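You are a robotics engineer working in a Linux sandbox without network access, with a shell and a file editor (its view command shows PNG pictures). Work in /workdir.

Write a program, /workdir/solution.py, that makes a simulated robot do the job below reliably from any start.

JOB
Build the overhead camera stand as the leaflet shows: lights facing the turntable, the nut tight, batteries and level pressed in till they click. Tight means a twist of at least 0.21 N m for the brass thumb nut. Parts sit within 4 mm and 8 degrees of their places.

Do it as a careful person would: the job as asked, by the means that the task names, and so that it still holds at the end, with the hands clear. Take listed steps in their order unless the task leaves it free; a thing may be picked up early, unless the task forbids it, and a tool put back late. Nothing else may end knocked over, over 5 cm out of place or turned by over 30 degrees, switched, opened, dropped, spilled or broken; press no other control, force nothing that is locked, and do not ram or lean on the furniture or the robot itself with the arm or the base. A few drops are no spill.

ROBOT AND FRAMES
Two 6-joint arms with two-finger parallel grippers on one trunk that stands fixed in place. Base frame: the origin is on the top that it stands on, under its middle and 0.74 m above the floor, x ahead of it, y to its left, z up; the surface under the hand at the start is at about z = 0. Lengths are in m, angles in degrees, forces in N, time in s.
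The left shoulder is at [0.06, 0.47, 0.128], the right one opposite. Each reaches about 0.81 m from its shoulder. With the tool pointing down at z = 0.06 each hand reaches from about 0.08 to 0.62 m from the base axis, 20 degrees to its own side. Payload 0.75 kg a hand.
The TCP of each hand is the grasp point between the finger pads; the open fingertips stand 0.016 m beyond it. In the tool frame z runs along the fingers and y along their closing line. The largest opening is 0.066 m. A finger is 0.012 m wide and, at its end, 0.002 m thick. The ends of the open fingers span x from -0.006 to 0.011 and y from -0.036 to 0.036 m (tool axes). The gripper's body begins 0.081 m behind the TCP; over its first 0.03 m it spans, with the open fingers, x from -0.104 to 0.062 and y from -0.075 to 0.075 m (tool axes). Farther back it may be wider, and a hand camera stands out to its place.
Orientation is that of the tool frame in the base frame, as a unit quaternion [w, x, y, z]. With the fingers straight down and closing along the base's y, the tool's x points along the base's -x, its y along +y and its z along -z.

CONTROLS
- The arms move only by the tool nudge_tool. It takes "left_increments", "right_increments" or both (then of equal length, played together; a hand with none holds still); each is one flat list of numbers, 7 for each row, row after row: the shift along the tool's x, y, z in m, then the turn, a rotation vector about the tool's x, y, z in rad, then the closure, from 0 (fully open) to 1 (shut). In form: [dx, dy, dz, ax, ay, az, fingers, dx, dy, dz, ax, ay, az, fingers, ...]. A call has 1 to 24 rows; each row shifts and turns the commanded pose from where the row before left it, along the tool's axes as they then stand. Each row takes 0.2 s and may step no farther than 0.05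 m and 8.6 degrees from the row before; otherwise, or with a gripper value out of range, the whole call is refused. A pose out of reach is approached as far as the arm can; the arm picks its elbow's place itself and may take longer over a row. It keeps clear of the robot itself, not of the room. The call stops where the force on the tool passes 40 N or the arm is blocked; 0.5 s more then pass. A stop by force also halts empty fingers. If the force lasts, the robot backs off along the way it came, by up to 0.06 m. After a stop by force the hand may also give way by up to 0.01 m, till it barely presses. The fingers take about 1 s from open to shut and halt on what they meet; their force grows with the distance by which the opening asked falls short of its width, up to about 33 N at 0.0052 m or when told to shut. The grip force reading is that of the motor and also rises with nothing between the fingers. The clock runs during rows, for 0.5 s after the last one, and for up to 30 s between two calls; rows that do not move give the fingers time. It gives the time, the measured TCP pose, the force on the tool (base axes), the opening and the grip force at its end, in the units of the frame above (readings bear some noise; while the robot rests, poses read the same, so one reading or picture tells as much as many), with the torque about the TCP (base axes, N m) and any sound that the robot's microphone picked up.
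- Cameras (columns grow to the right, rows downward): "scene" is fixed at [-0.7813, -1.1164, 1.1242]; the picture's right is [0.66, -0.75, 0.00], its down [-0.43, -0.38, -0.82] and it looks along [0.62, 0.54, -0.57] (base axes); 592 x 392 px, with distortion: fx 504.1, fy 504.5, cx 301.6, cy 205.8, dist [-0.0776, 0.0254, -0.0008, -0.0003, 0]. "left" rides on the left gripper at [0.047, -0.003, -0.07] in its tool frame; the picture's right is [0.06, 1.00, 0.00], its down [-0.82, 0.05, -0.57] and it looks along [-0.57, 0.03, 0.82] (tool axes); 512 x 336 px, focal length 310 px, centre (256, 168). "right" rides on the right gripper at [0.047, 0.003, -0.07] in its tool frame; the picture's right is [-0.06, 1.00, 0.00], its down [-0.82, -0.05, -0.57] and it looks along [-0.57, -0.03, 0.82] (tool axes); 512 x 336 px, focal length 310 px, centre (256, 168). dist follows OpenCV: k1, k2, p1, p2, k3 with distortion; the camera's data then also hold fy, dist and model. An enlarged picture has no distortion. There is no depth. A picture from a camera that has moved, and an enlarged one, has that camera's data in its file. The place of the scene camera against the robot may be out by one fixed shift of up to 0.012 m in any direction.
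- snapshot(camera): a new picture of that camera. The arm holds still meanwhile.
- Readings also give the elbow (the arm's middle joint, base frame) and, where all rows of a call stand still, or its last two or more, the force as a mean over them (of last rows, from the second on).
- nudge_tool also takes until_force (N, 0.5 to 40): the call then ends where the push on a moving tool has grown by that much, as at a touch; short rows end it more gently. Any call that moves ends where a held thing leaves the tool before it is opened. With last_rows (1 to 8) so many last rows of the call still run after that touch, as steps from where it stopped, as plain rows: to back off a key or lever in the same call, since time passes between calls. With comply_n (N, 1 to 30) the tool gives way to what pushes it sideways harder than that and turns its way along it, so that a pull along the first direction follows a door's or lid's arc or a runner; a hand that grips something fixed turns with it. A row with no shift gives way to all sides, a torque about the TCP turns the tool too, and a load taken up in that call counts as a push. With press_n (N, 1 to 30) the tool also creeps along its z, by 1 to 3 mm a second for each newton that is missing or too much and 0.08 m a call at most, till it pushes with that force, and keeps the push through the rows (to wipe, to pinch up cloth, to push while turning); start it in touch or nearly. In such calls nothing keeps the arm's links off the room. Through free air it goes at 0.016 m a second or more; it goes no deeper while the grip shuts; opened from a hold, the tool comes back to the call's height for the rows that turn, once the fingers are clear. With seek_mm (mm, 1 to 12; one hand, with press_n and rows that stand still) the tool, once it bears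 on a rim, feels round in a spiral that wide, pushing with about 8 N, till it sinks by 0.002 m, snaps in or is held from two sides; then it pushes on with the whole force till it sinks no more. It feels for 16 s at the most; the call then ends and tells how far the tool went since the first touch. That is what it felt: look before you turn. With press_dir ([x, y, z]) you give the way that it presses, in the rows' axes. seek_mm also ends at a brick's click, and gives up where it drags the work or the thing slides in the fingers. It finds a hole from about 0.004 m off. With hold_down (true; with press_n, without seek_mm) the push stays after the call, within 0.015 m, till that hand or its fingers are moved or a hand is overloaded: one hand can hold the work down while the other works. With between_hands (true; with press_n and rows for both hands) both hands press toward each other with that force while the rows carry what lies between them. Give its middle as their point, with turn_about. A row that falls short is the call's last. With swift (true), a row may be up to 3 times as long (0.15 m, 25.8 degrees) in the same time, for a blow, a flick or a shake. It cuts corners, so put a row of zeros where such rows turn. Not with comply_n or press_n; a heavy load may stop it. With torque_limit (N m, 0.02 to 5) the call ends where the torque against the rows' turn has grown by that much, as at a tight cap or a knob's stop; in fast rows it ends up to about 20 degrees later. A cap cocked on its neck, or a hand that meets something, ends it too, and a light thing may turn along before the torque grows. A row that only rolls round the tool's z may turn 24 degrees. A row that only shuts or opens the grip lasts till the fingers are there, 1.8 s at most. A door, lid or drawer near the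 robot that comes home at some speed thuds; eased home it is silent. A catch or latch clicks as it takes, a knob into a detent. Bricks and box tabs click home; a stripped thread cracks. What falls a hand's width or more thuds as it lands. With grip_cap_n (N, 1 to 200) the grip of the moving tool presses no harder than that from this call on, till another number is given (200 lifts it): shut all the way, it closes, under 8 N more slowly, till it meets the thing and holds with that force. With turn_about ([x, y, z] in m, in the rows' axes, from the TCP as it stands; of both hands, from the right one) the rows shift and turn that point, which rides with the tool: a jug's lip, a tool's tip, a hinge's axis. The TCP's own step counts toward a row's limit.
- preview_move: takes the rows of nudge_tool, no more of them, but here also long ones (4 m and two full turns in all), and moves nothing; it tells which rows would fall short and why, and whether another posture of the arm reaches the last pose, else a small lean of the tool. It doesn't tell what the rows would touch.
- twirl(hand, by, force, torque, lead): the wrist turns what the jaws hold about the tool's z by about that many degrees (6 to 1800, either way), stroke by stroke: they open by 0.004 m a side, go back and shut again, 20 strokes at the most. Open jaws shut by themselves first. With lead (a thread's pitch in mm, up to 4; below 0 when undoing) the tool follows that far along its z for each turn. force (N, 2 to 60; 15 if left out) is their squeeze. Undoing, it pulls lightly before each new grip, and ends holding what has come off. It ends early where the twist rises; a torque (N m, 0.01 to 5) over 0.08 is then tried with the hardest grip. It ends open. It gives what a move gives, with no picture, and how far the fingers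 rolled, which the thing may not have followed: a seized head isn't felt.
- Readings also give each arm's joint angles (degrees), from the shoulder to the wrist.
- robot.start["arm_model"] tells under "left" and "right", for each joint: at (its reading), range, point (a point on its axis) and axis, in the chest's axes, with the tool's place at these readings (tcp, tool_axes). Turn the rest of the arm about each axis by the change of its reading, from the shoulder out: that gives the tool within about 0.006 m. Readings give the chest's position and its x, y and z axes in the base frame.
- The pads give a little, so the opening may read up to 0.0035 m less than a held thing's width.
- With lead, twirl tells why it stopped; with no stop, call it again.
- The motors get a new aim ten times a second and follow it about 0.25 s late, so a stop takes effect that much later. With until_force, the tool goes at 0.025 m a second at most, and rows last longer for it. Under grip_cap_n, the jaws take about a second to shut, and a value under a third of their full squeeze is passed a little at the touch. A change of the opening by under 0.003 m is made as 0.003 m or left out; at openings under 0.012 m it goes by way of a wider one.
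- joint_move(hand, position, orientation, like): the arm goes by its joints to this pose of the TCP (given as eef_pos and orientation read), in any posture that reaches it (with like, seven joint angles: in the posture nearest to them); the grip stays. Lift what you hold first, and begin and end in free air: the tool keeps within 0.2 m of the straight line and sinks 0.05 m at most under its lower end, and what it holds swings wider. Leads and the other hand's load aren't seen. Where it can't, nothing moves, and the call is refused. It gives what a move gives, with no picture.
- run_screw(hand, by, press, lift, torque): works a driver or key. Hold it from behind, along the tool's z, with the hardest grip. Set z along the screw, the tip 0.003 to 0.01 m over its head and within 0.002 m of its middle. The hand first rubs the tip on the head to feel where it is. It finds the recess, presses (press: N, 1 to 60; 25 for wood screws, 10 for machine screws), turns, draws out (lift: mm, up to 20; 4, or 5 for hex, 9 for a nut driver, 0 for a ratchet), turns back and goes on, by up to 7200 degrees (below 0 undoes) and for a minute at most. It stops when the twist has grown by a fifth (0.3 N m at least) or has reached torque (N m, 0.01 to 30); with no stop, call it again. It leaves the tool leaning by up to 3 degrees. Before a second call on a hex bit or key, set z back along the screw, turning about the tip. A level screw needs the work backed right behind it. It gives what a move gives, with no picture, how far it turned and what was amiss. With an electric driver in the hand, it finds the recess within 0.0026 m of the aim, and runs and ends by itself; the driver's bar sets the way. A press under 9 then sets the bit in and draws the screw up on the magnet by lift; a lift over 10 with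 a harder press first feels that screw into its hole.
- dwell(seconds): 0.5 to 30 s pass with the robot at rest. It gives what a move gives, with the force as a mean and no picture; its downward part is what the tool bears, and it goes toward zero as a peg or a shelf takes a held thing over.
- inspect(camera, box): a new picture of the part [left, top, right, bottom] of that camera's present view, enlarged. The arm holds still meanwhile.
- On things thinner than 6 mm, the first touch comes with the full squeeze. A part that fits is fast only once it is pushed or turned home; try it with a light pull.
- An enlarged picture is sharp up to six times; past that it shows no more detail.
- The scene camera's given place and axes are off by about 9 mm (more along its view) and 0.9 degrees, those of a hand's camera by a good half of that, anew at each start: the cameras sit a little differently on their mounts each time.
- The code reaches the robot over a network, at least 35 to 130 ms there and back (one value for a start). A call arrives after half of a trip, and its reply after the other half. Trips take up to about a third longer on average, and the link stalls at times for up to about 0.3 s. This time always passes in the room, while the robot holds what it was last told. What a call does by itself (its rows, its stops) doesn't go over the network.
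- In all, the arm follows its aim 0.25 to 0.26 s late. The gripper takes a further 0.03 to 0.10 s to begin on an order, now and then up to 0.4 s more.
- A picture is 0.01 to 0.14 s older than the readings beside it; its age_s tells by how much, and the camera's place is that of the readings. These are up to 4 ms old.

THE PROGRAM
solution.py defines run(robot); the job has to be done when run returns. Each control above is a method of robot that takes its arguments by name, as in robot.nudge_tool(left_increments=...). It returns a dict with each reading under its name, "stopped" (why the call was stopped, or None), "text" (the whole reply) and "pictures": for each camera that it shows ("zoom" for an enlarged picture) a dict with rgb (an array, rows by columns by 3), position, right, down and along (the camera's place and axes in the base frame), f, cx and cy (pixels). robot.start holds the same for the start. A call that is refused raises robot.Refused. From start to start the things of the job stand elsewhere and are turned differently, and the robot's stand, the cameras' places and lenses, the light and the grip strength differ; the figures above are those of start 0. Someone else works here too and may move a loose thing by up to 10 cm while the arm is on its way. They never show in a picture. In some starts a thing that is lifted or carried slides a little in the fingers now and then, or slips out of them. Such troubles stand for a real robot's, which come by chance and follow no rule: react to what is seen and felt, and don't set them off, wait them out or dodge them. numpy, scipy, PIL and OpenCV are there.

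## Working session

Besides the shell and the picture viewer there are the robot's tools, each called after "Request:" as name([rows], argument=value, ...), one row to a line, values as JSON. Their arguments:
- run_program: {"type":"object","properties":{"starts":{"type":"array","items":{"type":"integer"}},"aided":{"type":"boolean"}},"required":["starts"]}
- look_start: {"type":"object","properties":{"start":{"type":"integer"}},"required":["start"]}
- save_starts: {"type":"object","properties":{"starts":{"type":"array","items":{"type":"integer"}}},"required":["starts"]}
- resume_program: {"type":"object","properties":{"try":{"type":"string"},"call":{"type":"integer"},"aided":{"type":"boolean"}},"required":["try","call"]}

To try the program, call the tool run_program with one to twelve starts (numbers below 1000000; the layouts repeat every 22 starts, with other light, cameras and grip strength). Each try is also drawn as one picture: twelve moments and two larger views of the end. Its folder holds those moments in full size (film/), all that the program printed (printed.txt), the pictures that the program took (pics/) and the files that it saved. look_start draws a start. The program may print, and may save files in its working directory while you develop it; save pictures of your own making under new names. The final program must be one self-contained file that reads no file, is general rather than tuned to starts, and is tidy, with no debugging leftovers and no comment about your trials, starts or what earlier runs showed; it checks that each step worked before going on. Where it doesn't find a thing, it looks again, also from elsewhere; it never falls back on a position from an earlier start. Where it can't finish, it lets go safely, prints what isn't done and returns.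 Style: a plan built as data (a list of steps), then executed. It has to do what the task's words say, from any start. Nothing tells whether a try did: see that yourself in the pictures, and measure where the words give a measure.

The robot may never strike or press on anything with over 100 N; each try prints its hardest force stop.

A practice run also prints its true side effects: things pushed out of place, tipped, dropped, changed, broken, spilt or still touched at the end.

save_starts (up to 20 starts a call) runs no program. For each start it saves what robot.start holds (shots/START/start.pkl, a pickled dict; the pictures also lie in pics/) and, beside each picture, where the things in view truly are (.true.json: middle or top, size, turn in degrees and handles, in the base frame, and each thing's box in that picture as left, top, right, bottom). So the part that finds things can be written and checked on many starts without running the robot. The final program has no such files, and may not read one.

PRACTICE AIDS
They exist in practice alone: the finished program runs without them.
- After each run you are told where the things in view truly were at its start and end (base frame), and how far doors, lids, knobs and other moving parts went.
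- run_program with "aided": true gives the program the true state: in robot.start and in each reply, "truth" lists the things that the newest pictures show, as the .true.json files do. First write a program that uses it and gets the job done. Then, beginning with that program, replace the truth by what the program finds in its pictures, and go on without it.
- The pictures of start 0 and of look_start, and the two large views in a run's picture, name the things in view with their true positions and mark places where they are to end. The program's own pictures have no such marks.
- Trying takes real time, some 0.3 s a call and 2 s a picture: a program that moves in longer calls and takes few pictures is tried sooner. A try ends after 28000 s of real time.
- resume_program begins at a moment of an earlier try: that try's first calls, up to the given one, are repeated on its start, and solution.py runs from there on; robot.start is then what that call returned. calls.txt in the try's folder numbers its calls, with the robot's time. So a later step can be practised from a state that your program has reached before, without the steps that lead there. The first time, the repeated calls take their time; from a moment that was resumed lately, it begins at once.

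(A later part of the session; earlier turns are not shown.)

```bash
cd /workdir; cat src/head.txt src/a_geometry.py src/b_kinematics.py src/c_shapes.py
```

```text
"""Builds the overhead camera stand. Lengths are in mm, angles in degrees."""
from collections import Counter, namedtuple
from copy import copy
from functools import cached_property
from itertools import islice, product

import cv2
import numpy as np
from scipy.optimize import least_squares
from scipy.sparse.csgraph import dijkstra
from scipy.spatial import cKDTree
from scipy.spatial.transform import Rotation

# ---------------------------------------------------------------- rigid motions (mm, degrees)

DEG = np.pi / 180
UP = np.array([0.0, 0.0, 1.0])


def unit(v):
    return v / np.maximum(np.linalg.norm(v, axis=-1, keepdims=True), 1e-12)


def grid(*axes):
    """All combinations of the given values, one to a row."""
    return np.stack(np.meshgrid(*axes, indexing="ij"), -1).reshape(-1, len(axes)).astype(float)


def shift(x=0.0, y=0.0, z=0.0):
    pose = np.zeros(np.broadcast(x, y, z).shape + (4, 4)) + np.eye(4)
    pose[..., 0, 3], pose[..., 1, 3], pose[..., 2, 3] = x, y, z
    return pose


def turn(axis, degrees):
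    """A turn about the axis 'x', 'y' or 'z'."""
    j, k = {"x": (1, 2), "y": (2, 0), "z": (0, 1)}[axis]
    angle = np.asarray(degrees) * DEG
    pose = np.zeros(angle.shape + (4, 4)) + np.eye(4)
    pose[..., j, j] = pose[..., k, k] = np.cos(angle)
    pose[..., k, j], pose[..., j, k] = np.sin(angle), -np.sin(angle)
    return pose


def motion(step):
    """The pose for a shift step[:3] and a rotation vector step[3:]."""
    step = np.asarray(step, float)
    pose = shift(*step.T[:3])
    pose[..., :3, :3] = Rotation.from_rotvec(step[..., 3:], degrees=True).as_matrix()
    return pose


def step_of(pose):
    """The inverse of motion()."""
    return np.concatenate([pose[..., :3, 3], Rotation.from_matrix(pose[..., :3, :3]).as_rotvec(degrees=True)], -1)


def inverse(pose):
    back = np.zeros_like(pose) + np.eye(4)
    back[..., :3, :3] = np.swapaxes(pose[..., :3, :3], -1, -2)
    back[..., :3, 3:] = -back[..., :3, :3] @ pose[..., :3, 3:]
    return back


def carry(pose, points):
    offset = pose[..., None, :3, 3] if np.ndim(points) > 1 else pose[..., :3, 3]
    return points @ np.swapaxes(pose[..., :3, :3], -1, -2) + offset


def gap_between(a, b):
    """Distance and angle between poses."""
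    cos = (np.sum(a[..., :3, :3] * b[..., :3, :3], (-2, -1)) - 1) / 2
    return np.linalg.norm((a - b)[..., :3, 3], axis=-1), np.arccos(np.clip(cos, -1, 1)) / DEG


def heading(pose):
    return np.arctan2(pose[..., 1, 0], pose[..., 0, 0]) / DEG


def lean(pose):
    return np.arccos(np.clip(pose[..., 2, 2], -1, 1)) / DEG


def adjoint(pose):
    """Maps a small step in a frame's own axes to the same step in the outer frame."""
    rot, (x, y, z) = pose[:3, :3], pose[:3, 3]
    out = np.zeros((6, 6))
    out[:3, :3] = out[3:, 3:] = rot
    out[:3, 3:] = np.array([[0, -z, y], [z, 0, -x], [-y, x, 0]]) @ rot * DEG
    return out
# ---------------------------------------------------------------- arm kinematics

UPPER_ARM, ELBOW_OFFSET, FOREARM, HAND_LENGTH = 300.0, 60.0, 300.0, 200.0
LINKS = shift(x=[0, 0, ELBOW_OFFSET, 0, 0, 0], z=[0, 0, UPPER_ARM, FOREARM, 0, 0])
DOWN = turn("y", 180)


def pose_from_reading(reading, hand):
    w, x, y, z = reading[hand + "_orientation"]
    pose = shift(*np.array(reading[hand + "_eef_pos"]) * 1000)
    pose[:3, :3] = Rotation.from_quat([x, y, z, w]).as_matrix()
    return pose


class Kinematics:
    """Six joints: waist, shoulder, elbow, forearm roll, wrist pitch and wrist roll."""

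    def __init__(self, start, hand):
        model = start["arm_model"][hand]
        self.shoulder = (np.array(start["chest position"]) + model["point"][1]) * 1000
        self.sense = np.array([model["axis"][0][2], 1, 1] * 2)[[0, 1, 2, 3, 4, 0]]
        self.limits = np.array(model["range"])[[0, 1, 3, 4, 5, 6]]

    def chain(self, joints):
        """The frames after each joint, and last the tool's."""
        pose, frames = shift(*self.shoulder), []
        for link, axis, angle in zip(LINKS, "zyyzyz", np.moveaxis(joints * self.sense, -1, 0)):
            pose = pose @ link @ turn(axis, angle)
            frames.append(pose)
        return frames + [pose @ shift(z=HAND_LENGTH)]

    def forward(self, joints):
        return self.chain(joints)[-1]

    def solve(self, pose):
        """The joints for tool poses, with the elbow up and the wrist bent forward; stretched where out of reach."""
        x, y, z = np.moveaxis(pose[..., :3, 3] - HAND_LENGTH * pose[..., :3, 2] - self.shoulder, -1, 0)
        upper, crook = np.hypot(UPPER_ARM, ELBOW_OFFSET), np.arctan2(ELBOW_OFFSET, UPPER_ARM)
        bend = np.arccos(np.clip((x * x + y * y + z * z - upper ** 2 - FOREARM ** 2) / (2 * upper * FOREARM), -1, 1))
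        rise = np.arctan2(np.hypot(x, y), z) - np.arctan2(FOREARM * np.sin(bend), upper + FOREARM * np.cos(bend))
        wrist = inverse(turn("z", np.arctan2(y, x) / DEG) @ turn("y", (rise + bend) / DEG)) @ pose
        angles = [np.arctan2(y, x), rise - crook, bend + crook, np.arctan2(wrist[..., 1, 2], wrist[..., 0, 2]),
                  np.arccos(np.clip(wrist[..., 2, 2], -1, 1)), np.arctan2(wrist[..., 2, 1], -wrist[..., 2, 0])]
        return np.stack(angles, -1) / DEG * self.sense

    def leeway(self, joints):
        """Degrees left to the nearest joint stop, stretched elbow or straight wrist."""
        low = np.maximum(self.limits[:, 0], [-150, -180, 22, -110, 14, -180])
        high = np.minimum(self.limits[:, 1], [150, 180, 180, 110, 180, 180])
        return np.min(np.minimum(joints - low, high - joints) * [1, 1, 0.5, 1, 0.5, 1], -1)
# ---------------------------------------------------------------- solids and their edges

Edges = namedtuple("Edges", "point along face_a face_b fillet line length")


def join_edges(parts):
    lines = np.cumsum([0] + [e.line.max(initial=-1) + 1 for e in parts])
    parts = [e._replace(line=e.line + first) for e, first in zip(parts, lines)]
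    return Edges(*(np.concatenate(field) for field in zip(*parts)))


def pick_edges(edges, keep):
    return Edges(*(field[keep] for field in edges))


def straight_edge(start, end, face_a, face_b, fillet, spacing):
    length = np.linalg.norm(end - start)
    count = int(np.clip(round(length / spacing + 0.013), 3, 120))
    share = (np.arange(count)[:, None] + 0.5) / count
    ones = np.ones((count, 1))
    return Edges(start + share * (end - start), ones * unit(end - start), ones * face_a, ones * face_b,
                 np.full(count, float(fillet)), np.zeros(count, int), np.full(count, length / count))


class Solid:
    """A convex prism between two outlines, or an upright cylinder, less its holes."""

    def __init__(self, low, high, radius=0.0, holes=(), fillet=0.0):
        self.low, self.high = np.array(low, float), np.array(high, float)
        self.radius, self.holes, self.fillet = radius, holes, fillet
        if radius:
            self.normals = np.array([[0, 0, -1.0], [0, 0, 1.0]])
            self.offsets = np.array([-self.low[2], self.high[2]])
            return
        low, high = self.low, self.high
        ahead = np.roll(low, -1, 0) + np.roll(high, -1, 0) - low - high
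        normals = np.vstack([np.cross(ahead, high - low), np.cross(low[1] - low[0], low[2] - low[1]),
                             np.cross(high[1] - high[0], high[2] - high[1])])
        anchors = np.vstack([low, low[:1], high[:1]])
        outward = np.sign(np.sum(normals * (anchors - (low + high).mean(0) / 2), 1))
        self.normals = unit(normals) * outward[:, None]
        self.offsets = np.sum(self.normals * anchors, 1)

    def outside(self, points):
        """Roughly how far points lie outside, holes not counted; below zero inside."""
        depth = (points @ self.normals.T - self.offsets).max(-1)
        if self.radius:
            depth = np.maximum(depth, np.linalg.norm(points[..., :2] - self.low[:2], axis=-1) - self.radius)
        return depth

    def distance(self, points):
        depth = self.outside(points)
        for hole in self.holes:
            depth = np.maximum(depth, -hole.outside(points))
        return depth

    def span(self, starts, rays):
        """Where rays enter and leave, in ray lengths."""
        rate = rays @ self.normals.T
        rate[np.abs(rate) < 1e-9] = 1e-9
        cross = (self.offsets - starts @ self.normals.T) / rate
        enter, leave = np.where(rate < 0, cross, -9).max(1), np.where(rate > 0, cross, 9).min(1)
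        if self.radius:
            off, flat = starts[:, :2] - self.low[:2], rays[:, :2]
            a, b = np.sum(flat * flat, 1) + 1e-9, np.sum(off * flat, 1)
            square = b * b - a * (np.sum(off * off, 1) - self.radius ** 2)
            root = np.sqrt(np.maximum(square, 0))
            enter = np.maximum(enter, np.where(square > 0, (-b - root) / a, 9))
            leave = np.minimum(leave, (-b + root) / a)
        return enter, leave

    def meets(self, starts, rays):
        """The share of each ray after which it meets the solid; 1 where it doesn't."""
        enter, leave = self.span(starts, rays)
        enter, leave = np.maximum(enter, 0), np.minimum(leave, 1)
        for hole in self.holes:
            first, last = hole.span(starts, rays)
            enter = np.where(first < enter + 2e-4, np.maximum(enter, last), enter)
        return np.where(leave > enter + 2e-4, enter, 1)

    def edges(self, spacing):
        if self.radius:
            count = 8 * max(3, round(2 * np.pi * self.radius / spacing / 8))
            angle = 2 * np.pi * (np.arange(count) + 0.5) / count
            out = np.c_[np.cos(angle), np.sin(angle), np.zeros(count)]
            return [Edges(end + self.radius * out, np.cross([0, 0, 1], out), out, np.tile(cap, (count, 1)),
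                          np.full(count, float(self.fillet)), np.arange(count) * 8 // count,
                          np.full(count, 2 * np.pi * self.radius / count))
                    for end, cap in zip((self.low, self.high), self.normals)]
        found, sides = [], len(self.low)
        for i in range(sides):
            j = (i + 1) % sides
            for start, end, other in ((self.low[i], self.low[j], sides), (self.high[i], self.high[j], sides + 1),
                                      (self.low[j], self.high[j], j)):
                found.append(straight_edge(start, end, self.normals[i], self.normals[other], self.fillet, spacing))
        return found

    def hole_edges(self, spacing):
        """The rims and inner corners of the holes."""
        found = []
        for hole in self.holes:
            low, high = hole.low.copy(), hole.high.copy()
            low[..., 2] = np.maximum(low[..., 2], self.low[..., 2].min())
            high[..., 2] = np.minimum(high[..., 2], self.high[..., 2].max())
            found += Solid(low, high, hole.radius).edges(spacing)
        return found

    def flanks(self, eye, spacing):
        """A cylinder's two outline edges as seen from eye."""
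        off = np.r_[eye[:2] - self.low[:2], 0]
        away = np.linalg.norm(off)
        if away < 1.05 * self.radius:
            return []
        cos = self.radius / away
        outs = [cos * off / away + side * np.sqrt(1 - cos ** 2) * np.cross([0, 0, 1], off / away) for side in (-1, 1)]
        return [straight_edge(self.low + self.radius * out, self.high + self.radius * out, out, out, 0, spacing)
                for out in outs]


def prism(outline, z, at=(0, 0), yaw=0, **more):
    place = shift(*at) @ turn("z", yaw)
    return Solid(*(carry(place, np.c_[outline, np.full(len(outline), level)]) for level in z), **more)


def box(wide, deep, z, **more):
    return prism(np.array([[-1, -1], [1, -1], [1, 1], [-1, 1]]) * [wide / 2, deep / 2], z, **more)


def taper(low, high, **more):
    """A solid between two level rectangles, each given as (x from, x to, y from, y to, z)."""
    return Solid(*([[x0, y0, z], [x1, y0, z], [x1, y1, z], [x0, y1, z]] for x0, x1, y0, y1, z in (low, high)), **more)


def cylinder(diameter, z, at=(0, 0), **more):
    return Solid([*at, z[0]], [*at, z[1]], diameter / 2, **more)


def pocket(block, wide, deep, z, lead_in=0.0, **place):
    """Solids for block(z, holes) with an open-topped pocket whose mouth is chamfered by lead_in."""
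    low, floor, top = z
    hole = box(wide, deep, (floor, top + 9), **place)
    if not lead_in:
        return [block((low, top), [hole])]
    throat = box(wide, deep, (top - lead_in, top), **place)
    mouth = box(wide + 2 * lead_in, deep + 2 * lead_in, (top - lead_in, top), **place)
    return [block((low, top - lead_in), [hole]), block((top - lead_in, top), [Solid(throat.low, mouth.high)])]


def socket(wide, deep, wall, z, lead_in=0.0, **place):
    """A pocket with walls round it, from z[0] up to z[-1]."""
    def block(span, holes):
        return box(wide + 2 * wall, deep + 2 * wall, span, holes=holes, **place)
    return pocket(block, wide, deep, (z[0], z[-2], z[-1]), lead_in, **place)


def mark(solid):
    """The outline of a solid's top, as a line drawn on a flat face."""
    edges = join_edges(solid.edges(1.0)[1::3])
    return edges._replace(face_a=edges.face_b)


class Shape:
    """A union of solids, with the points of its true edges."""

    def __init__(self, *solids, spacing=1.0, marks=()):
        self.solids, self.spacing = solids, spacing
        self.candidates = join_edges([e for s in solids for e in s.edges(spacing) + s.hole_edges(spacing)])
        self.edges = self.true_edges(self.candidates)
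        if marks:
            self.edges = join_edges([self.edges, *marks])
        self.low, self.high = self.candidates.point.min(0), self.candidates.point.max(0)
        self.middle, self.reach = (self.low + self.high) / 2, np.linalg.norm(self.high - self.low) / 2
        self.corners = grid(*zip(self.low, self.high))

    def box_distance(self, points):
        x, y, z = np.moveaxis(np.maximum(self.low - points, points - self.high), -1, 0)
        most = np.maximum(np.maximum(x, y), z)
        return np.where(most < 0, most, np.sqrt(np.maximum(x, 0) ** 2 + np.maximum(y, 0) ** 2 + np.maximum(z, 0) ** 2))

    def distance(self, points):
        return np.min([s.distance(points) for s in self.solids], 0)

    def true_edges(self, edges):
        """Keeps the points where the union has a corner, and gives them that corner's outward faces."""
        angle = np.arange(24) * 15 * DEG
        first, second = edges.face_a, np.cross(edges.along, edges.face_a)

        def around(by):
            return first * np.cos(by)[..., None] + second * np.sin(by)[..., None]

        filled = np.array([self.distance(edges.point + 0.15 * around(a + 7.5 * DEG)) < 0 for a in angle]).T
        begins, ends = filled & ~np.roll(filled, 1, 1), ~filled & np.roll(filled, 1, 1)
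        edges = edges._replace(face_a=around(angle[begins.argmax(1)] - 90 * DEG),
                               face_b=around(angle[ends.argmax(1)] + 90 * DEG),
                               fillet=np.where(filled.sum(1) < 8, edges.fillet, 0))
        keep = (begins.sum(1) == 1) & (np.abs(filled.sum(1) - 12) > 1)
        keep[cKDTree(edges.point).query_pairs(0.02, output_type="ndarray")[:, 1]] = False
        return pick_edges(edges, keep)

    def facing(self, eye):
        """The edges that face eye, moved to where their rounding makes them appear, and which are outlines."""
        edges = join_edges([self.edges] + [e for s in self.solids if s.radius for e in s.flanks(eye, self.spacing)])
        ray = unit(eye - edges.point)
        sees_a, sees_b = np.sum(ray * edges.face_a, 1) > -1e-6, np.sum(ray * edges.face_b, 1) > -1e-6
        outline = (sees_a != sees_b) | (np.sum(edges.face_a * edges.face_b, 1) > 0.999)
        out = edges.face_a + edges.face_b
        across = unit(np.cross(ray, edges.along))
        across *= np.sign(np.sum(across * out, 1))[:, None]
        surface = np.where(outline[:, None], across, unit(out))
        shown = edges.point + edges.fillet[:, None] * (surface - out)
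        return edges, shown, outline, sees_a | sees_b

    def meets(self, starts, rays):
        met = np.ones(len(starts))
        share = np.clip(np.sum((self.middle - starts) * rays, 1) / np.sum(rays * rays, 1), 0, 1)
        near = np.linalg.norm(starts + share[:, None] * rays - self.middle, axis=1) < self.reach
        if near.any():
            met[near] = np.min([s.meets(starts[near], rays[near]) for s in self.solids], 0)
        return met

    def blocks(self, starts, rays):
        return self.meets(starts, rays) < 1

    @cached_property
    def patches(self):
        """Points spread over the surface, and for each the area that it stands for, as an outward vector."""
        size, points, areas = self.high - self.low, [], []
        counts = np.ceil(size / np.sqrt(size @ np.roll(size, 1) / 70))
        for axis in np.vstack([np.eye(3), -np.eye(3)]):
            cells = np.where(axis, 1, counts)
            starts = self.low + size * ((grid(*map(np.arange, cells)) + 0.5) / cells + axis)
            met = self.meets(starts, np.tile(-2 * axis * size, (len(starts), 1)))
            points += list((starts - 2 * met[:, None] * axis * size)[met < 1])
            areas += [axis * np.prod(np.where(axis, 1, size / cells))] * np.sum(met < 1)
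        return np.array(points), np.array(areas)


class Cloud:
    """Points that stand for a moving body; it reaches pad beyond them."""

    def __init__(self, points, pad):
        self.points, self.pad = points, pad
        self.middle = (points.min(0) + points.max(0)) / 2
        self.reach = np.linalg.norm(points - self.middle, axis=1).max() + pad


def skin(solid, spacing, pad):
    """A cloud over the faces of a four-sided solid."""
    corners = np.array([solid.low, solid.high])[:, [0, 1, 3, 2]].reshape(2, 2, 2, 3)
    lengths = [np.linalg.norm(np.diff(corners, axis=k), axis=-1).max() for k in range(3)]
    share = grid(*(np.linspace(0, 1, int(length / spacing) + 2) for length in lengths))
    share = share[np.any(share % 1 == 0, 1)]
    return Cloud(np.einsum("in,jn,kn,ijkc->nc", *([1 - s, s] for s in share.T), corners), pad)


def room_between(movers, obstacles, room):
    """Lowers room to the clearances between (cloud, poses) and (shape, pose or poses); below zero they collide."""
    middles = np.stack([carry(poses, cloud.middle) for cloud, poses in movers], 1)
    reaches = np.array([cloud.reach for cloud, _ in movers])
    for shape, pose in obstacles:
        back = inverse(pose)
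        beyond = shape.box_distance(carry(back, middles)) - reaches
        for k in np.flatnonzero(np.any(beyond < room[:, None], 0)):
            (cloud, poses), near = movers[k], (beyond[:, k] < room) & (room > -5)
            if near.any():
                points = carry((back[near] if back.ndim > 2 else back) @ poses[near], cloud.points)
                gaps = shape.box_distance(points)
                close = gaps < room[near, None] + cloud.pad
                if close.any():
                    gaps[close] = np.maximum(gaps[close], shape.distance(points[close]))
                    room[near] = np.minimum(room[near], gaps.min(1) - cloud.pad)
    return room
```

```bash
cd /workdir; cat src/d_parts.py
```

```text
# ---------------------------------------------------------------- the robot's links

PAD, TIP = np.array([[3.6, 0.0, 11.0], [3.6, 0.0, 15.6]])
TIP_EDGES = {-1: TIP + [4.8, 0, 0], 1: TIP - [4.8, 0, 0]}  # the lower edge of the fingers' end, for each sense of tilt
WIDEST = 66.0
FINGER_CUTS = [(-20, 20, 6, 24, -81), (-29, 29, 6, 24, -54), (-17.8, 17.9, 4.4, 21.2, -30),
               (-7.6, 12.1, 1.6, 9.3, -2), (-1.2, 8.5, -0.1, 1.9, 15.6)]


def finger(side):
    cuts = [(x0, x1, side * y0, side * y1, z) for x0, x1, y0, y1, z in FINGER_CUTS]
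    return Shape(*map(taper, cuts, cuts[1:]))


FINGERS = {side: finger(side) for side in (-1, 1)}
HAND = Shape(box(44, 150, (-105, -78)), box(56, 56, (-165, -105)), box(84, 48, (-140, -86), at=(-66, 0)),
             box(42, 30, (-105, -68), at=(42, 0)), box(60, 80, (-225, -165)), spacing=8)
LOWER_ARM = Shape(box(40, 40, (40, 170)), box(60, 80, (170, 325)), box(70, 90, (-40, 40)), spacing=8)
TOP_ARM = Shape(box(30, 30, (70, 270)), box(50, 80, (-40, 70)), box(100, 90, (270, 330), at=(35, 0)), spacing=8)
FOOT = Shape(cylinder(120, (0, 75)), cylinder(205, (0, 14)), box(110, 110, (0, 70), at=(-140, 0)), spacing=8)
MAST = Shape(cylinder(105, (0, 105)), taper((-20, 30, -22, 22, 90), (-180, -130, -22, 22, 560)),
             box(130, 130, (540, 760), at=(-120, 0)), spacing=8)
FINGER_CLOUDS = {side: list(map(skin, shape.solids, (14, 11, 7, 4), (5, 3, 1, 0))) for side, shape in FINGERS.items()}
HAND_CLOUDS = [skin(solid, 16, 7) for solid in HAND.solids]
LOWER_ARM_CLOUDS = [skin(solid, 24, 12) for solid in LOWER_ARM.solids]
TOP_ARM_CLOUDS = [skin(solid, 24, 12) for solid in TOP_ARM.solids[::2]]

# ---------------------------------------------------------------- the parts, each upright as it is built in

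# A paint is a mean and a spread of brightness, warmth and greenness, as logarithms relative to the table's colour.
BEIGE = (-0.02, 0.0, 0.004), (0.24, 0.02, 0.012)
SLATE = (-0.38, -0.22, -0.033), (0.22, 0.022, 0.012)
BLACK = (-1.25, -0.15, -0.033), (0.3, 0.055, 0.02)
WHITE = (-0.05, -0.095, -0.017), (0.35, 0.025, 0.012)
STEEL = (-0.35, -0.1, -0.012), (0.4, 0.08, 0.018)
WOOD = (-0.48, 0.38, 0.02), (0.22, 0.08, 0.022)
SKY = (-0.45, -0.48, 0.0), (0.33, 0.08, 0.02)
ORANGE = (-0.65, 0.86, -0.06), (0.35, 0.18, 0.04)
TEAL = (-0.5, -0.68, 0.24), (0.3, 0.14, 0.055)
BLUE = (-0.65, -0.8, -0.06), (0.3, 0.15, 0.025)
BRASS = (-0.4, 0.82, 0.27), (0.5, 0.24, 0.06)
SCREEN = (-0.6, -0.39, -0.03), (0.25, 0.055, 0.015)
BRASS_GLARE = (0.35, 0.35, 0.2), (0.2, 0.18, 0.06)
LIME = (-0.2, 0.46, 0.45), (0.28, 0.15, 0.11)
LIME_GLARE = (0.2, 0.06, 0.15), (0.15, 0.1, 0.06)

ACROSS = {"x": turn("z", 90), "y": np.eye(4), "z": turn("x", 90)}


def grips(across, width, pads, cost=0.0, tilts=range(-180, 180, 15), short=0.0):
    """(tool pose, width, cost) for jaws that close along an axis at each of the pad points, or short of them."""
    return [(shift(*pad) @ ACROSS[across] @ DOWN @ turn("y", tilt) @ turn("z", flip) @ shift(*-PAD - short * UP),
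             width, cost + 0.4 * rank) for rank, pad in enumerate(pads) for tilt in tilts for flip in (0, 180)]


class Kind:
    """A kind of thing. It looks the same after each of its twins; it may be set down in each of its rests."""

    def __init__(self, name, paints, shape, folds=1, holds=(), rests=(np.eye(4),), either_end=False):
        self.name, self.paints, self.shape, self.tumbles = name, paints, shape, bool(holds)
        self.twins = turn("z", np.arange(folds) * 360 / folds)
        if either_end:
            self.twins = np.concatenate([self.twins, self.twins @ shift(z=shape.high[2]) @ turn("y", 180)])
        self.rests = [self.resting(rest) for rest in rests]
        points = shape.edges.point
        self.cloud = Cloud(points[np.unique(np.round(points / 8), axis=0, return_index=True)[1]], 3)
        self.grips, self.widths, self.grip_costs = map(np.array, zip(*holds)) if holds else [None] * 3

    def resting(self, rotation):
        """The pose in which it stands on the table's origin, so turned."""
        x, y, _ = carry(rotation, self.shape.middle)
        return shift(-x, -y, -carry(rotation, self.shape.edges.point)[:, 2].min()) @ rotation


def sheet_of(name, paint, wide, high):
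    pads = [(x * (wide / 2 - 9), 0, high - drop) for drop, across in ((8, (0, 1, -1)), (30, (1, -1))) for x in across]
    by_edges = [grip for slant in range(-30, 31, 15) for grip in grips(
        "x", wide, [(0, 0, share * high) for share in (0.5, 0.65, 0.35)], 3, [90 + slant], 4 + 0.09 * abs(slant))]
    return Kind(name, [paint], Shape(box(wide, 4, (0, high), fillet=0.4)), 2,
                grips("y", 4, pads, tilts=range(-120, 121, 15)) + by_edges, rests=(), either_end=True)


LYING = turn("x", 90)
PIN, PLATE_TOP = (0, -27.5), 11
BASE = Kind("stand base", [SLATE, BLACK], Shape(
    box(299.4, 204.4, (3, 11), fillet=0.3), cylinder(10, (11, 17), at=PIN),
    *socket(20.65, 20.65, 2.95, (11, 61), 1.5, at=(0, 77.5)),
    *(solid for side in (-1, 1) for solid in socket(12.75, 12.75, 2.85, (11, 36), 1.5, at=(side * 125, -27.5))
      + socket(61.9, 5.1, 2.95, (11, 25), 1.5, at=(side * 72, 52.5), yaw=-side * 35)),
    spacing=1.5, marks=[mark(cylinder(6, (17, 19), at=PIN))]), rests=())
TURNTABLE = Kind("turntable", [WHITE], Shape(
    cylinder(110, (10, 28), holes=[cylinder(103.6, (13, 40))], fillet=0.3), cylinder(30, (0, 10)), spacing=1.5),
    24, grips("y", 3.2, [(0, 53.4, 20)], tilts=range(-30, 31, 15)) + grips("y", 30, [(0, 0, 2.5)], 1, (150, 165, 180)))
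WHITE_CARD = sheet_of("white bounce card", WHITE, 60, 85)
BLACK_CARD = sheet_of("black bounce card", BLACK, 60, 85)
DIFFUSER = sheet_of("daylight diffuser", SKY, 48, 64)
POST = Kind("light post", [STEEL], Shape(box(12, 12, (0, 80), fillet=0.7)), 4,
            grips("y", 12, [(0, 0, z) for z in (62, 42, 22)], short=2.5), rests=[LYING], either_end=True)
LIGHT = Kind("panel light", [ORANGE], Shape(
    box(56, 26, (0, 50), fillet=0.6), *socket(31.3, 15.05, 2.9, (0, 12, 36), 1.5, at=(0, -23.5)),
    box(56.4, 8.4, (0, 5.2), at=(0, 17.2)),
    *(solid for side in (-1, 1) for solid in (box(2.4, 3.8, (5.2, 40), at=(side * 27, 16.9)),
                                              box(7.9, 2.6, (5.2, 40), at=(side * 24.25, 20.1))))),
    1, grips("x", 56, [(0, -1, 28)]) + grips("z", 50, [(0, 0, 25)], 1))
BATTERY = Kind("light battery", [TEAL], Shape(box(30, 14, (0, 56), fillet=1)), 2,
               grips("x", 30, [(0, 0, 43)], short=2.5) + grips("y", 14, [(0, 0, 43)], 2),
               rests=[np.eye(4), LYING], either_end=True)
COLUMN = Kind("camera column", [STEEL], Shape(
    box(20, 20, (0, 161.5), fillet=0.8), box(14.2, 14.2, (161.5, 172.6), fillet=0.5),
    cylinder(7.8, (172.6, 187), fillet=0.8)), 4, grips("y", 20, [(0, 0, z) for z in (142, 110, 80)]), rests=[LYING])
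BRACKET = Kind("camera arm", [BLUE], Shape(
    box(30, 96, (0, 12), at=(0, 32), holes=[box(14.75, 14.75, (-1, 30))]),
    cylinder(25, (12, 17), at=(0, 50), holes=[cylinder(18.95, (0, 30), at=(0, 50))]),
    *(box(64, 50, z, at=(0, 105), holes=[cylinder(bore, (-1, 30), at=(0, 105))])
      for z, bore in (((0, 10.5), 31.6), ((10.5, 12), 35.2))),
    *socket(57.6, 39.5, 2.85, (12, 18), 1.5, at=(0, 105))), 1, grips("x", 30, [(0, 64, 6), (0, 32, 6)], short=2))
NUT_FLATS = 27
NUT = Kind("brass thumb nut", [BRASS, BRASS_GLARE], Shape(
    prism(14 * turn("z", np.arange(15, 360, 30))[:, :2, 0], (5, 16), holes=[cylinder(8.5, (-1, 20))]),
    cylinder(18, (0, 5), holes=[cylinder(8.5, (-1, 20))]), spacing=0.7), 12,
    grips("y", NUT_FLATS, [(0, 0, 10.5)]) + grips("y", NUT_FLATS, [(0, 0, 8)], 1, range(-180, 180, 30)),
    rests=[np.eye(4), LYING])
CAMERA = Kind("small camera", [BLACK, SCREEN], Shape(
    box(56, 38, (22, 50), fillet=2), cylinder(28.7, (0, 22)),
    marks=[mark(cylinder(12.6, (49, 50))), mark(box(44.9, 29.3, (49, 50)))]), 2,
    grips("y", 38, [(0, 0, 38)]) + grips("x", 56, [(0, 0, 38)], 0.6), rests=[np.eye(4), LYING, turn("y", 90)])
LEVEL = Kind("bubble level", [LIME, LIME_GLARE], Shape(
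    cylinder(18, (0, 16), fillet=1), spacing=0.7, marks=[mark(cylinder(ring, (15, 16))) for ring in (8.15, 4.04)]),
    12, grips("y", 18, [(0, 0, 11.5)]), rests=[np.eye(4), LYING])
BLOCK = Kind("post block", [WOOD], Shape(box(160, 60, (0, 30), holes=[
    box(hole, hole, (6, 40), at=(x, 0)) for x, hole in ((-55, 16.8), (0, 24.9), (55, 16.8))]), spacing=1.5), 2)
RACK = Kind("card rack", [WOOD], Shape(box(80, 170, (0, 26), holes=[
    box(wide, 8, (6, 40), at=(0, y)) for y, wide in ((-66, 52.5), (-22, 52.5), (22, 63.8), (66, 63.8))]), spacing=1.5))
LEAFLET = Kind("leaflet", [WHITE], Shape(taper((-210, 210, 0, 3, 0), (-210, 210, 135, 138, 265)),
                                         box(420, 180, (0, 2), at=(0, 93)), spacing=4))
```

```bash
cd /workdir; cat src/f_arm.py src/g_cell.py
```

```text
# ---------------------------------------------------------------- one arm with its hand and camera

HAND_DOUBT = spread((2, 2, 2, 0.4, 0.4, 0.4))
PARKED = np.array([6.0, -30, 100, 0, 80, 0])
FRICTION = np.array([0.13, 0.5, 0.55, 0.2, 0.15, 0.5])
TOUCH, FIRM_PUSH = 26.0, 33.0
STIFFNESS = np.array([2500, 4700, 4200, 1200, 1500, 500])  # N mm for each degree


class Trouble(Exception):
    """Something went wrong that another try may mend."""


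class Failure(Exception):
    """The job can't be finished."""


class Arm:
    """Knows where its hand truly is: the motors' angles plus fixed offsets, corrected locally by pictures.

    The joints trail their orders. So each order leads the goal by the friction, in degrees, and by a learnt bias.
    """

    def __init__(self, robot, hand):
        self.robot, self.hand, self.peer, self.held = robot, hand, None, None
        self.kinematics = Kinematics(robot.start, hand)
        self.aim = pose_from_reading(robot.start, hand)
        self.mount = inverse(self.aim) @ told_camera(robot.start["pictures"][hand])
        self.whole, self.table_tone = Picture(robot.start["pictures"][hand], self, None), np.zeros(3)
        self.offsets, self.bias, self.play, self.strain = np.zeros((4, 6))
        self.motors = self.goal = self.kinematics.solve(self.aim)
        self.frame, self.friction, self.closure, self.clicks = Frame(self.aim), FRICTION, 0.0, 0
        self.held_gap, self.adrift = 0.0, True
        self.note(robot.start)

    def note(self, reply):
        drift = self.drift()
        self.motors = self.kinematics.solve(pose_from_reading(reply, self.hand))
        self.gap = reply[self.hand + "_finger_gap"] * 1000
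        self.force, self.torque = np.array(reply[self.hand + "_wrist_force"]), np.array(reply[self.hand + "_torque"])
        self.frame.anchor(drift @ self.kinematics.forward(self.joints()), HAND_DOUBT)

    def moved(self, reply):
        """Takes in the reply to a move. Earlier pictures keep the frame that the hand had then."""
        self.frame = copy(self.frame)
        if self.held:
            self.held.parent = self.frame
        self.clicks += any(sound in reply["text"].partition("heard:")[2] for sound in ("snap", "click"))
        self.note(reply)
        self.peer.note(reply)

    def joints(self):
        return self.motors + self.offsets

    def drift(self):
        return self.frame.pose @ inverse(self.kinematics.forward(self.joints()))

    def joints_for(self, pose):
        return self.kinematics.solve(inverse(self.drift()) @ pose)

    def goal_pose(self):
        return self.drift() @ self.kinematics.forward(self.goal)

    def leeway(self, joints):
        return np.minimum(self.kinematics.leeway(joints), self.kinematics.leeway(joints - self.offsets))

    def bodies(self, joints=None):
        """(shape, frame) for each link, as they stand or in another posture."""
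        chain = self.kinematics.chain(self.joints() if joints is None else joints)
        hand = self.frame if joints is None else Frame(chain[-1])
        return [(FINGERS[side], Frame(shift(y=side * self.gap / 2), parent=hand)) for side in FINGERS] + [
            (HAND, hand), (LOWER_ARM, Frame(chain[2])), (TOP_ARM, Frame(chain[1]))]

    def space(self, postures):
        """(shape, pose) for each link in each of the postures."""
        return [(shape, frame.world()) for joints in postures for shape, frame in self.bodies(joints)]

    def clouds(self, joints, gap, load=None):
        """(cloud, poses) for postures: of the hand's body, of the fingers with a held load, and of the links."""
        chain = self.kinematics.chain(joints)
        fingers = [(cloud, chain[-1] @ shift(y=side * gap / 2)) for side in FINGERS for cloud in FINGER_CLOUDS[side]]
        return ([(cloud, chain[-1]) for cloud in HAND_CLOUDS],
                fingers + ([(load.kind.cloud, chain[-1] @ load.pose)] if load else []),
                [(cloud, chain[2]) for cloud in LOWER_ARM_CLOUDS] + [(cloud, chain[1]) for cloud in TOP_ARM_CLOUDS])

    def order(self, joints):
        self.play, self.goal = np.clip(self.play + (joints - self.goal) / 0.2, -1, 1), joints
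        return joints - self.offsets + self.bias + self.play * self.friction + self.strain

    def reset_aim(self, joints):
        """Goes a short way in free air by an absolute order, so that the commanded pose is known."""
        order = self.order(joints)
        pose = self.kinematics.forward(order)
        self.moved(self.robot.joint_move(hand=self.hand, position=(pose[:3, 3] / 1000).tolist(),
                                         orientation=np.roll(Rotation.from_matrix(pose[:3, :3]).as_quat(), 1).tolist(),
                                         like=np.insert(order, 2, 0).tolist()))
        self.aim, self.adrift = pose, False

    def send(self, poses, **options):
        """Commands these poses, one to a row. Tells why it was stopped, if it was."""
        for first in range(0, len(poses), 24):
            aims = np.concatenate([[self.aim], poses[first:first + 24]])
            steps = step_of(inverse(aims[:-1]) @ aims[1:]) * np.repeat([0.001, DEG], 3)
            rows = np.c_[steps.round(7), np.full(len(steps), self.closure)]
            reply = self.robot.nudge_tool(**{self.hand + "_increments": rows.ravel().tolist()}, **options)
            self.aim = aims[-1]
            self.moved(reply)
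            stopped = reply["stopped"] or ("out of reach" if "out of reach" in reply["text"] else None)
            if stopped:
                self.aim, self.goal, self.adrift = pose_from_reading(reply, self.hand), self.joints(), True
                return stopped
            if any(arm.held and arm.gap < arm.held_gap / 2 for arm in (self, self.peer)):
                return "the held thing slipped"
        return None

    def follow(self, path, stride=45.0, **options):
        """Moves through joint angles, in rows that the robot takes."""
        orders, poses = [self.kinematics.solve(self.aim), *map(self.order, path)], []
        for here, there in zip(orders, orders[1:]):
            rows = 1
            while True:
                stretch = self.kinematics.forward(np.linspace(here, there, rows + 1))
                distance, angle = gap_between(stretch[:-1], stretch[1:])
                if distance.max() < stride and angle.max() < 8.3 and np.abs(there - here).max() < 12 * rows:
                    break
                rows += 1
            poses += list(stretch[1:])
        return self.send(poses, **options)

    def move(self, path, stride=45.0, **options):
        stopped = self.follow(path, stride, **options)
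        if stopped:
            raise Trouble(f"the {self.hand} arm was stopped ({stopped})")

    def learn(self, gain):
        """Corrects the bias by what the last move through free air missed."""
        self.bias = np.clip(self.bias + gain * np.clip(self.goal - self.joints(), -2.5, 2.5), -6, 6)

    def line(self, start, end, stride):
        """Joint angles along a straight line, with both its ends."""
        step = step_of(inverse(start) @ end)
        rows = int(max(np.linalg.norm(step[:3]) / stride, np.linalg.norm(step[3:]) / 4)) + 1
        path = self.joints_for(start @ motion(np.linspace(0, 1, rows + 1)[:, None] * step))
        if self.leeway(path).min() < min(-3, self.leeway(self.goal) - 1) or np.abs(path - self.goal).max() > 90:
            raise Trouble(f"the {self.hand} arm can't reach there")
        return path

    def glide(self, pose, stride=8.0):
        path = self.line(self.goal_pose(), pose, stride)
        self.move([0.8 * path[0] + 0.2 * path[1], *path[1:]])

    def run_in(self, start, end, slack=0.7):
        """Runs along a line. Each joint first takes up its slack, which makes the run much the same each time.

        Tells by how much more each joint trailed than its friction accounts for.
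        """
        path = self.line(start, end, 5.0)
        back = np.where(path[0] < path[-1], -slack, slack)
        self.move([path[0] + back])
        play, miss = self.play, self.goal - self.joints()
        self.move([path[0] + back / 2, *path], until_force=TOUCH)
        return (self.play - play) / 4 * (self.goal - self.joints() - miss)

    def settle(self, start, end, tip, tolerance, tries=4):
        """Repeats a run through free air until the hand's point tip ends where it should, sideways above all."""
        way = unit((end - start)[:3, 3])
        for gain in (0.9, 0.7, 0.5, 0.5, 0.5, 0.5)[:tries]:
            friction = np.clip(self.friction + 0.5 * self.run_in(start, end), 0.6 * FRICTION, 2.4 * FRICTION)
            self.friction, self.bias = friction, self.bias - self.play * (friction - self.friction)
            miss = carry(self.frame.pose, tip) - carry(end, tip)
            close = np.linalg.norm(miss - 0.6 * (miss @ way) * way) < tolerance
            self.learn(0.5 if close else gain)
            if close:
                return

    def lean_on(self, tip, force):
        """From now on, orders lead the goal by as much as makes the hand's point tip push with that force."""
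        chain = self.kinematics.chain(self.goal)
        levers = [np.cross(frame[:3, axis], carry(chain[-1], tip) - frame[:3, 3])
                  for frame, axis in zip(chain, (2, 1, 1, 2, 1, 2))]
        self.strain = self.kinematics.sense * (np.array(levers) @ force) / STIFFNESS

    def press(self, tip):
        """Pushes the hand's point tip straight down, harder and harder, till something clicks.

        It circles a little, so that the part doesn't jam. The joints' friction takes a share of the push, so the
        last step goes up to the robot's own limit.
        """
        start, clicks, aside, force = self.frame.pose, self.clicks, np.zeros(3), 6
        while force < 75:
            last = self.clicks > clicks or self.force[2] > FIRM_PUSH
            force += 14 if last and self.clicks == clicks else 4
            self.lean_on(tip, aside - force * UP)
            circle = 3 * turn("z", np.arange(0, 361, 45))[:, :3, 0] if force > 20 and not last else np.zeros((0, 3))
            stopped = self.follow(self.joints_for(shift(*np.vstack([circle, np.zeros((3, 3))]).T) @ start))
            gone = carry(self.frame.pose, tip) - carry(start, tip)
            aside[:2] = np.clip(aside[:2] - 0.5 * gone[:2], -6, 6)
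            if last or stopped or np.linalg.norm(gone[:2]) > 12:
                break
        self.strain = np.zeros(6)
        self.follow([self.joints_for(shift(z=gone[2] + 3) @ start)] * 2)

    def relax(self):
        """Orders the joints to where they are, so that the hand doesn't spring aside when it lets go."""
        self.goal, self.play, self.strain = self.joints(), np.zeros(6), np.zeros(6)
        self.move([self.goal])

    def set_jaws(self, gap):
        self.closure = float(np.clip(1 - gap / WIDEST, 0, 1))
        self.send([self.aim])
# ---------------------------------------------------------------- the work place: what stands where, ways and views

MARGIN, OWN_MARGIN, ELBOW_ROOM = 22.0, 30.0, 100.0
STAND_OFF, LIFT, FAR = 50.0, 45.0, 2000.0
NOWHERE = shift(z=-FAR)
JOINT_WEIGHTS = np.array([1, 1, 1, 0.7, 0.7, 0.5])
LOOSE = (2.5, 2.5, 0.3, 0.3, 0.3, 2.0)
SEATED = (0.7, 0.7, 0.6, 2.5, 2.5, 2.0)
IN_HAND = (2.5, 0.4, 2.5, 1.0, 4.0, 1.0)


class Thing(Frame):
    """Something on the table, in a hand or on another thing; built tells that it is in its final place.

    As long as it is known which end was up, that end stays up.
    """

    def __init__(self, kind, pose, doubt=None, parent=None):
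        super().__init__(pose, doubt, parent)
        self.kind, self.shape, self.name, self.built = kind, kind.shape, kind.name, False
        self.twins, self.rested = kind.twins[lean(kind.twins) < 90], NOWHERE

    def middle(self):
        return carry(self.world(), self.shape.middle)

    def rested_near(self, point):
        return np.linalg.norm((carry(self.rested, self.shape.middle) - point) * [1, 1, 0.2]) < 60

    def turn_over(self, twin):
        """Describes the same thing by one of its twin poses."""
        back = adjoint(inverse(twin))
        self.anchor(self.pose @ twin, back @ self.doubt @ back.T, self.parent)

    def lie_at(self, pose, doubt=LOOSE):
        """Puts it on the table, doubted along the table's axes."""
        self.anchor(pose, spread(doubt, inverse(pose) @ shift(*carry(pose, self.shape.middle))))


class Cell:
    def __init__(self, robot):
        self.robot = robot
        self.arms = [Arm(robot, "left"), Arm(robot, "right")]
        self.arms[0].peer, self.arms[1].peer = self.arms[::-1]
        self.things, self.base, self.shunned, self.lost = [], None, [], {}
        self.feet = {arm: (FOOT, shift(*arm.kinematics.shoulder[:2])) for arm in self.arms}
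        self.set_table(-2000, 2000, -2000, 2000)

    def set_table(self, *edges):
        """Gives the table's edges, back, front, right and left. Beyond the last three there may be walls."""
        self.table = x0, x1, y0, y1 = edges
        front, right, left = x1 + 30, min(y0 - 35, -590), max(y1 + 35, 590)
        blocks = [(x0, x1, y0, y1, -100, 0), (front, front + 100, right, left, -100, 1200),
                  (-600, front, right - 100, right, -100, 1200), (-600, front, left, left + 100, -100, 1200)]
        shapes = [Shape(taper((*sides, low), (*sides, high)), spacing=500) for *sides, low, high in blocks]
        self.fixtures = [(shape, np.eye(4)) for shape in shapes + [MAST]]

    def family(self, thing):
        """A thing and all that it carries."""
        return [thing] + [each for each in self.things if thing in each.lineage()[1:]]

    def lose(self, thing):
        """Notes that a thing has to be searched for; so have the parts on it, if it may have fallen over."""
        poses = {each: each.world() for each in (self.family(thing) if thing.kind.tumbles else [thing])}
        for each, pose in poses.items():
            self.lost.setdefault(each, carry(pose, each.shape.middle))
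            each.built, each.rested = each is self.base, each.rested if self.holder(each) else pose
            each.lie_at(NOWHERE)

    def free_arms(self):
        return [arm for arm in self.arms if not arm.held]

    def lift_for(self, thing):
        """How far a thing has to be raised to come clear of what it sits in."""
        lifts, family = np.arange(LIFT, 100, 15), self.family(thing)
        others = [(each.shape, each.world()) for each in self.things if each not in family]
        room = room_between([(thing.kind.cloud, shift(z=lifts) @ thing.world())], others, np.full(len(lifts), 6.0))
        return lifts[np.argmax(room)]

    def aversion(self, hands):
        """A cost for hand poses that have been tried in vain."""
        return sum((np.abs(hands - pose) @ [1, 1, 1, 0.02] < 0.45).all(-1) for pose in self.shunned)

    def holder(self, thing):
        return next((arm for arm in self.arms if arm.held is thing), None)

    def obstacles(self, arm, without=(), alone=False):
        """(shape, pose) for all that an arm has to keep clear of; alone leaves out the other arm."""
        found = self.fixtures + [self.feet[arm.peer]]
        found += [(thing.shape, thing.world()) for thing in self.things if thing is not arm.held and thing not in without]
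        return found + ([] if alone else arm.peer.space([None]))

    def room(self, arm, joints, gap, obstacles, load=None, enough=MARGIN):
        """The clearance in each of the postures; load is a held thing. The arm's own foot is given a wider berth."""
        hand, fingers, links = arm.clouds(joints, gap, load)
        room = room_between(hand + fingers + links, obstacles, np.full(len(joints), float(enough)))
        room = room_between(hand, [self.feet[arm]], room + OWN_MARGIN) - OWN_MARGIN
        return room_between(hand + fingers, [self.feet[arm], (TOP_ARM, links[-1][1])], 2.5 * room) / 2.5

    def way(self, arm, goal, slope=1.0):
        """The corners of a free way through joint space, or None. From its ends on it gains room by slope for a degree."""
        start, obstacles, rng = arm.joints(), self.obstacles(arm), np.random.default_rng(0)
        ends = np.array([start, goal])
        poses = arm.kinematics.forward(ends)
        nodes = [ends, np.c_[ends[:, :1], np.tile(PARKED[1:5], (2, 1)), ends[:, 5:]]]
        nodes += [arm.kinematics.solve(shift(z=up) @ poses @ shift(z=-back))
                  for up, back in ((30, 0), (0, 40), (70, 0), (40, 60), (130, 0), (100, 100), (200, 40))]
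        nodes = np.concatenate(nodes)
        mixed = np.einsum("nk,nkj->nj", rng.dirichlet([1, 1, 1], 90), nodes[rng.integers(len(nodes), size=(90, 3))])
        nodes = np.concatenate([nodes, mixed + rng.normal(0, 12, mixed.shape) - [0, 8, 0, 0, 0, 0]])
        room = self.room(arm, nodes, arm.gap, obstacles, arm.held)
        nodes = nodes[(np.arange(len(nodes)) < 2) | (arm.leeway(nodes) > 0) & (room > min(room[:2].min(), 12))]
        length = np.linalg.norm((nodes[:, None] - nodes) * JOINT_WEIGHTS, axis=-1) + 8
        free = set()
        for _ in range(150):
            total, before = dijkstra(length, indices=0, return_predecessors=True)
            if not np.isfinite(total[1]):
                return None
            route = [1]
            while route[0]:
                route.insert(0, before[route[0]])
            for a, b in zip(route, route[1:]):
                if (a, b) not in free:
                    line = np.linspace(nodes[a], nodes[b], int(length[a, b] / 2))
                    from_ends = np.linalg.norm((line[:, None] - ends) * JOINT_WEIGHTS, axis=-1)
                    need = np.minimum(room[:2] + slope * from_ends, MARGIN).min(1) - 2
                    if np.any(self.room(arm, line, arm.gap, obstacles, arm.held) < need):
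                        length[a, b] = length[b, a] = np.inf
                        break
                    free.add((a, b))
            else:
                return nodes[route[1:]]
        return None

    def travel(self, arm, goal):
        """Takes an arm to a posture, first sending the other one home if it is in the way."""
        other = arm.peer
        clouds = sum(arm.clouds(goal[None], WIDEST, arm.held), [])
        crowded = room_between(clouds, other.space([None]), np.array([ELBOW_ROOM]))[0] < ELBOW_ROOM
        way = None if crowded and not other.held else self.way(arm, goal)
        if way is None and not other.held and np.abs(other.joints() - PARKED).max() > 5:
            self.travel_alone(other, PARKED)
        self.travel_alone(arm, goal, way)

    def travel_alone(self, arm, goal, way=None):
        for slope in (1.0, 0.25):
            way = self.way(arm, goal, slope) if way is None else way
        if way is None:
            raise Trouble(f"no free way for the {arm.hand} arm")
        arm.frame.pose = arm.kinematics.forward(arm.joints())
        arm.move(way)
        if arm.adrift:
            arm.reset_aim(goal)
        arm.learn(0.4)

    def shoot(self, arm, target=None, field=None):
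        """A picture from a hand; with a target, enlarged to show about field across."""
        eye = Frame(arm.mount, parent=arm.frame)
        bodies = arm.bodies()[:2] + arm.peer.bodies()
        whole, size = arm.whole, arm.whole.size
        if target is not None:
            ahead = carry(inverse(eye.world()), target)
            half = size / 2 * np.clip(field * whole.f / max(ahead[2], 1) / size[0], 1 / 6, 1)
            if half[0] < 0.4 * size[0]:
                middle = np.clip(whole.project(ahead), half, size - half)
                window = np.round(np.r_[middle - half, middle + half]).astype(int).tolist()
                return Picture(self.robot.inspect(camera=arm.hand, box=window)["pictures"]["zoom"], arm, eye, bodies)
        return Picture(self.robot.snapshot(camera=arm.hand)["pictures"][arm.hand], arm, eye, bodies)

    def sightings(self, pictures, wanted):
        """All that the pictures may show; the wanted things, and fingers that hold one of them, are fitted."""
        hands = [thing.parent for thing in wanted if self.holder(thing)]
        found = [Sighting(picture, shape, frame, frame.parent in hands)
                 for picture in pictures for shape, frame in picture.bodies]
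        found += [Sighting(picture, shape, Frame(pose), False)
                  for picture in pictures for shape, pose in self.fixtures[1:]]
        return found + [Sighting(picture, thing.shape, thing, thing in wanted)
                        for picture in pictures for thing in self.things]

    def see(self, pictures, wanted, unsure=()):
        """Fits things and hands to pictures; held and unsure things are searched for within their doubt."""
        sightings = self.sightings(pictures, wanted)
        held = [thing for thing in wanted if self.holder(thing)]
        steady = [thing for thing in wanted if thing not in held]
        eyes = [(picture.eye.parent, [s for s in sightings if s.picture is picture]) for picture in pictures]
        by_steady = [(picture.eye.parent, self.sightings([picture], steady)) for picture in pictures]
        in_hand = [(thing, some) for hand, some in eyes for thing in held if thing.parent is hand]
        things = [(thing, sightings) for thing in dict.fromkeys([*unsure, *held])]
        fit(sightings, [[], in_hand + eyes + things, by_steady + things if held else things + eyes])
        return sightings

    def near(self, point, distance):
        return [thing for thing in self.things
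                if thing.shape.box_distance(carry(inverse(thing.world()), point)) < distance]

    def viewpoints(self, arm, points, before=(), course=(), heights=(25, 40, 55), distances=(190, 260, 350)):
        """(worth, arm, posture) for the best views of the points, from elsewhere than the pictures before.

        They leave the other arm room for the postures of its course.
        """
        target = points.mean(0)
        around, height, distance = grid(np.arange(0, 360, 15), heights, distances).T
        eyes = shift(*target) @ turn("z", around) @ turn("y", -90 - height) @ shift(z=-distance)
        aslant = np.ones(len(eyes))
        for picture in before:
            aslant *= np.linalg.norm(np.cross(eyes[:, :3, 2], unit(target - picture.eye.world()[:3, 3])), axis=1)
        cameras = eyes[:, None] @ turn("z", np.arange(0, 360, 30)) @ turn("x", -14)
        joints = arm.kinematics.solve(cameras @ inverse(arm.mount))
        effort = np.linalg.norm((joints - arm.joints()) * JOINT_WEIGHTS, axis=-1)
        effort[arm.leeway(joints) < 6] = np.inf
        eye, roll = np.repeat(np.arange(len(eyes)), 3), np.argsort(effort, 1)[:, :3].ravel()
        eye, roll = (index[np.isfinite(effort[eye, roll])] for index in (eye, roll))
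        obstacles = self.obstacles(arm)
        roomy = self.room(arm, joints[eye, roll], WIDEST, obstacles + arm.peer.space(course), enough=30) > 29
        eye, roll = eye[roomy], roll[roomy]
        if not len(eye):
            return []
        rays = eyes[eye, None, :3, 3] - points
        starts = points + 2.5 * unit(rays)
        hidden = np.zeros(len(eye) * len(points), bool)
        for shape, pose in obstacles[1:]:
            back = inverse(pose)
            hidden |= shape.blocks(carry(back, starts.reshape(-1, 3)), rays.reshape(-1, 3) @ back[:3, :3].T)
        shown = 1 - hidden.reshape(len(eye), -1).mean(1)
        worth = shown / max(shown.max(), 0.01) * aslant[eye] - effort[eye, roll] / 900 - distance[eye] / 2500
        return [(worth[k], arm, joints[eye[k], roll[k]]) for k in np.argsort(-worth)[[0, 1, 3, 6, 10, 20][:len(eye) // 4]]]

    def observe(self, arms, points, before=(), field=200, **limits):
        """A picture of the points from a fresh viewpoint, or None if the arms can get to none."""
        choices = [choice for arm in arms for choice in self.viewpoints(arm, points, before, **limits)]
        for _, arm, joints in sorted(choices, key=lambda choice: -choice[0]):
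            if arm.gap < WIDEST - 3:
                arm.set_jaws(WIDEST)
            way = self.way(arm, joints)
            if way is not None:
                self.travel_alone(arm, joints, way)
                return self.shoot(arm, points.mean(0), field)
        return None
```

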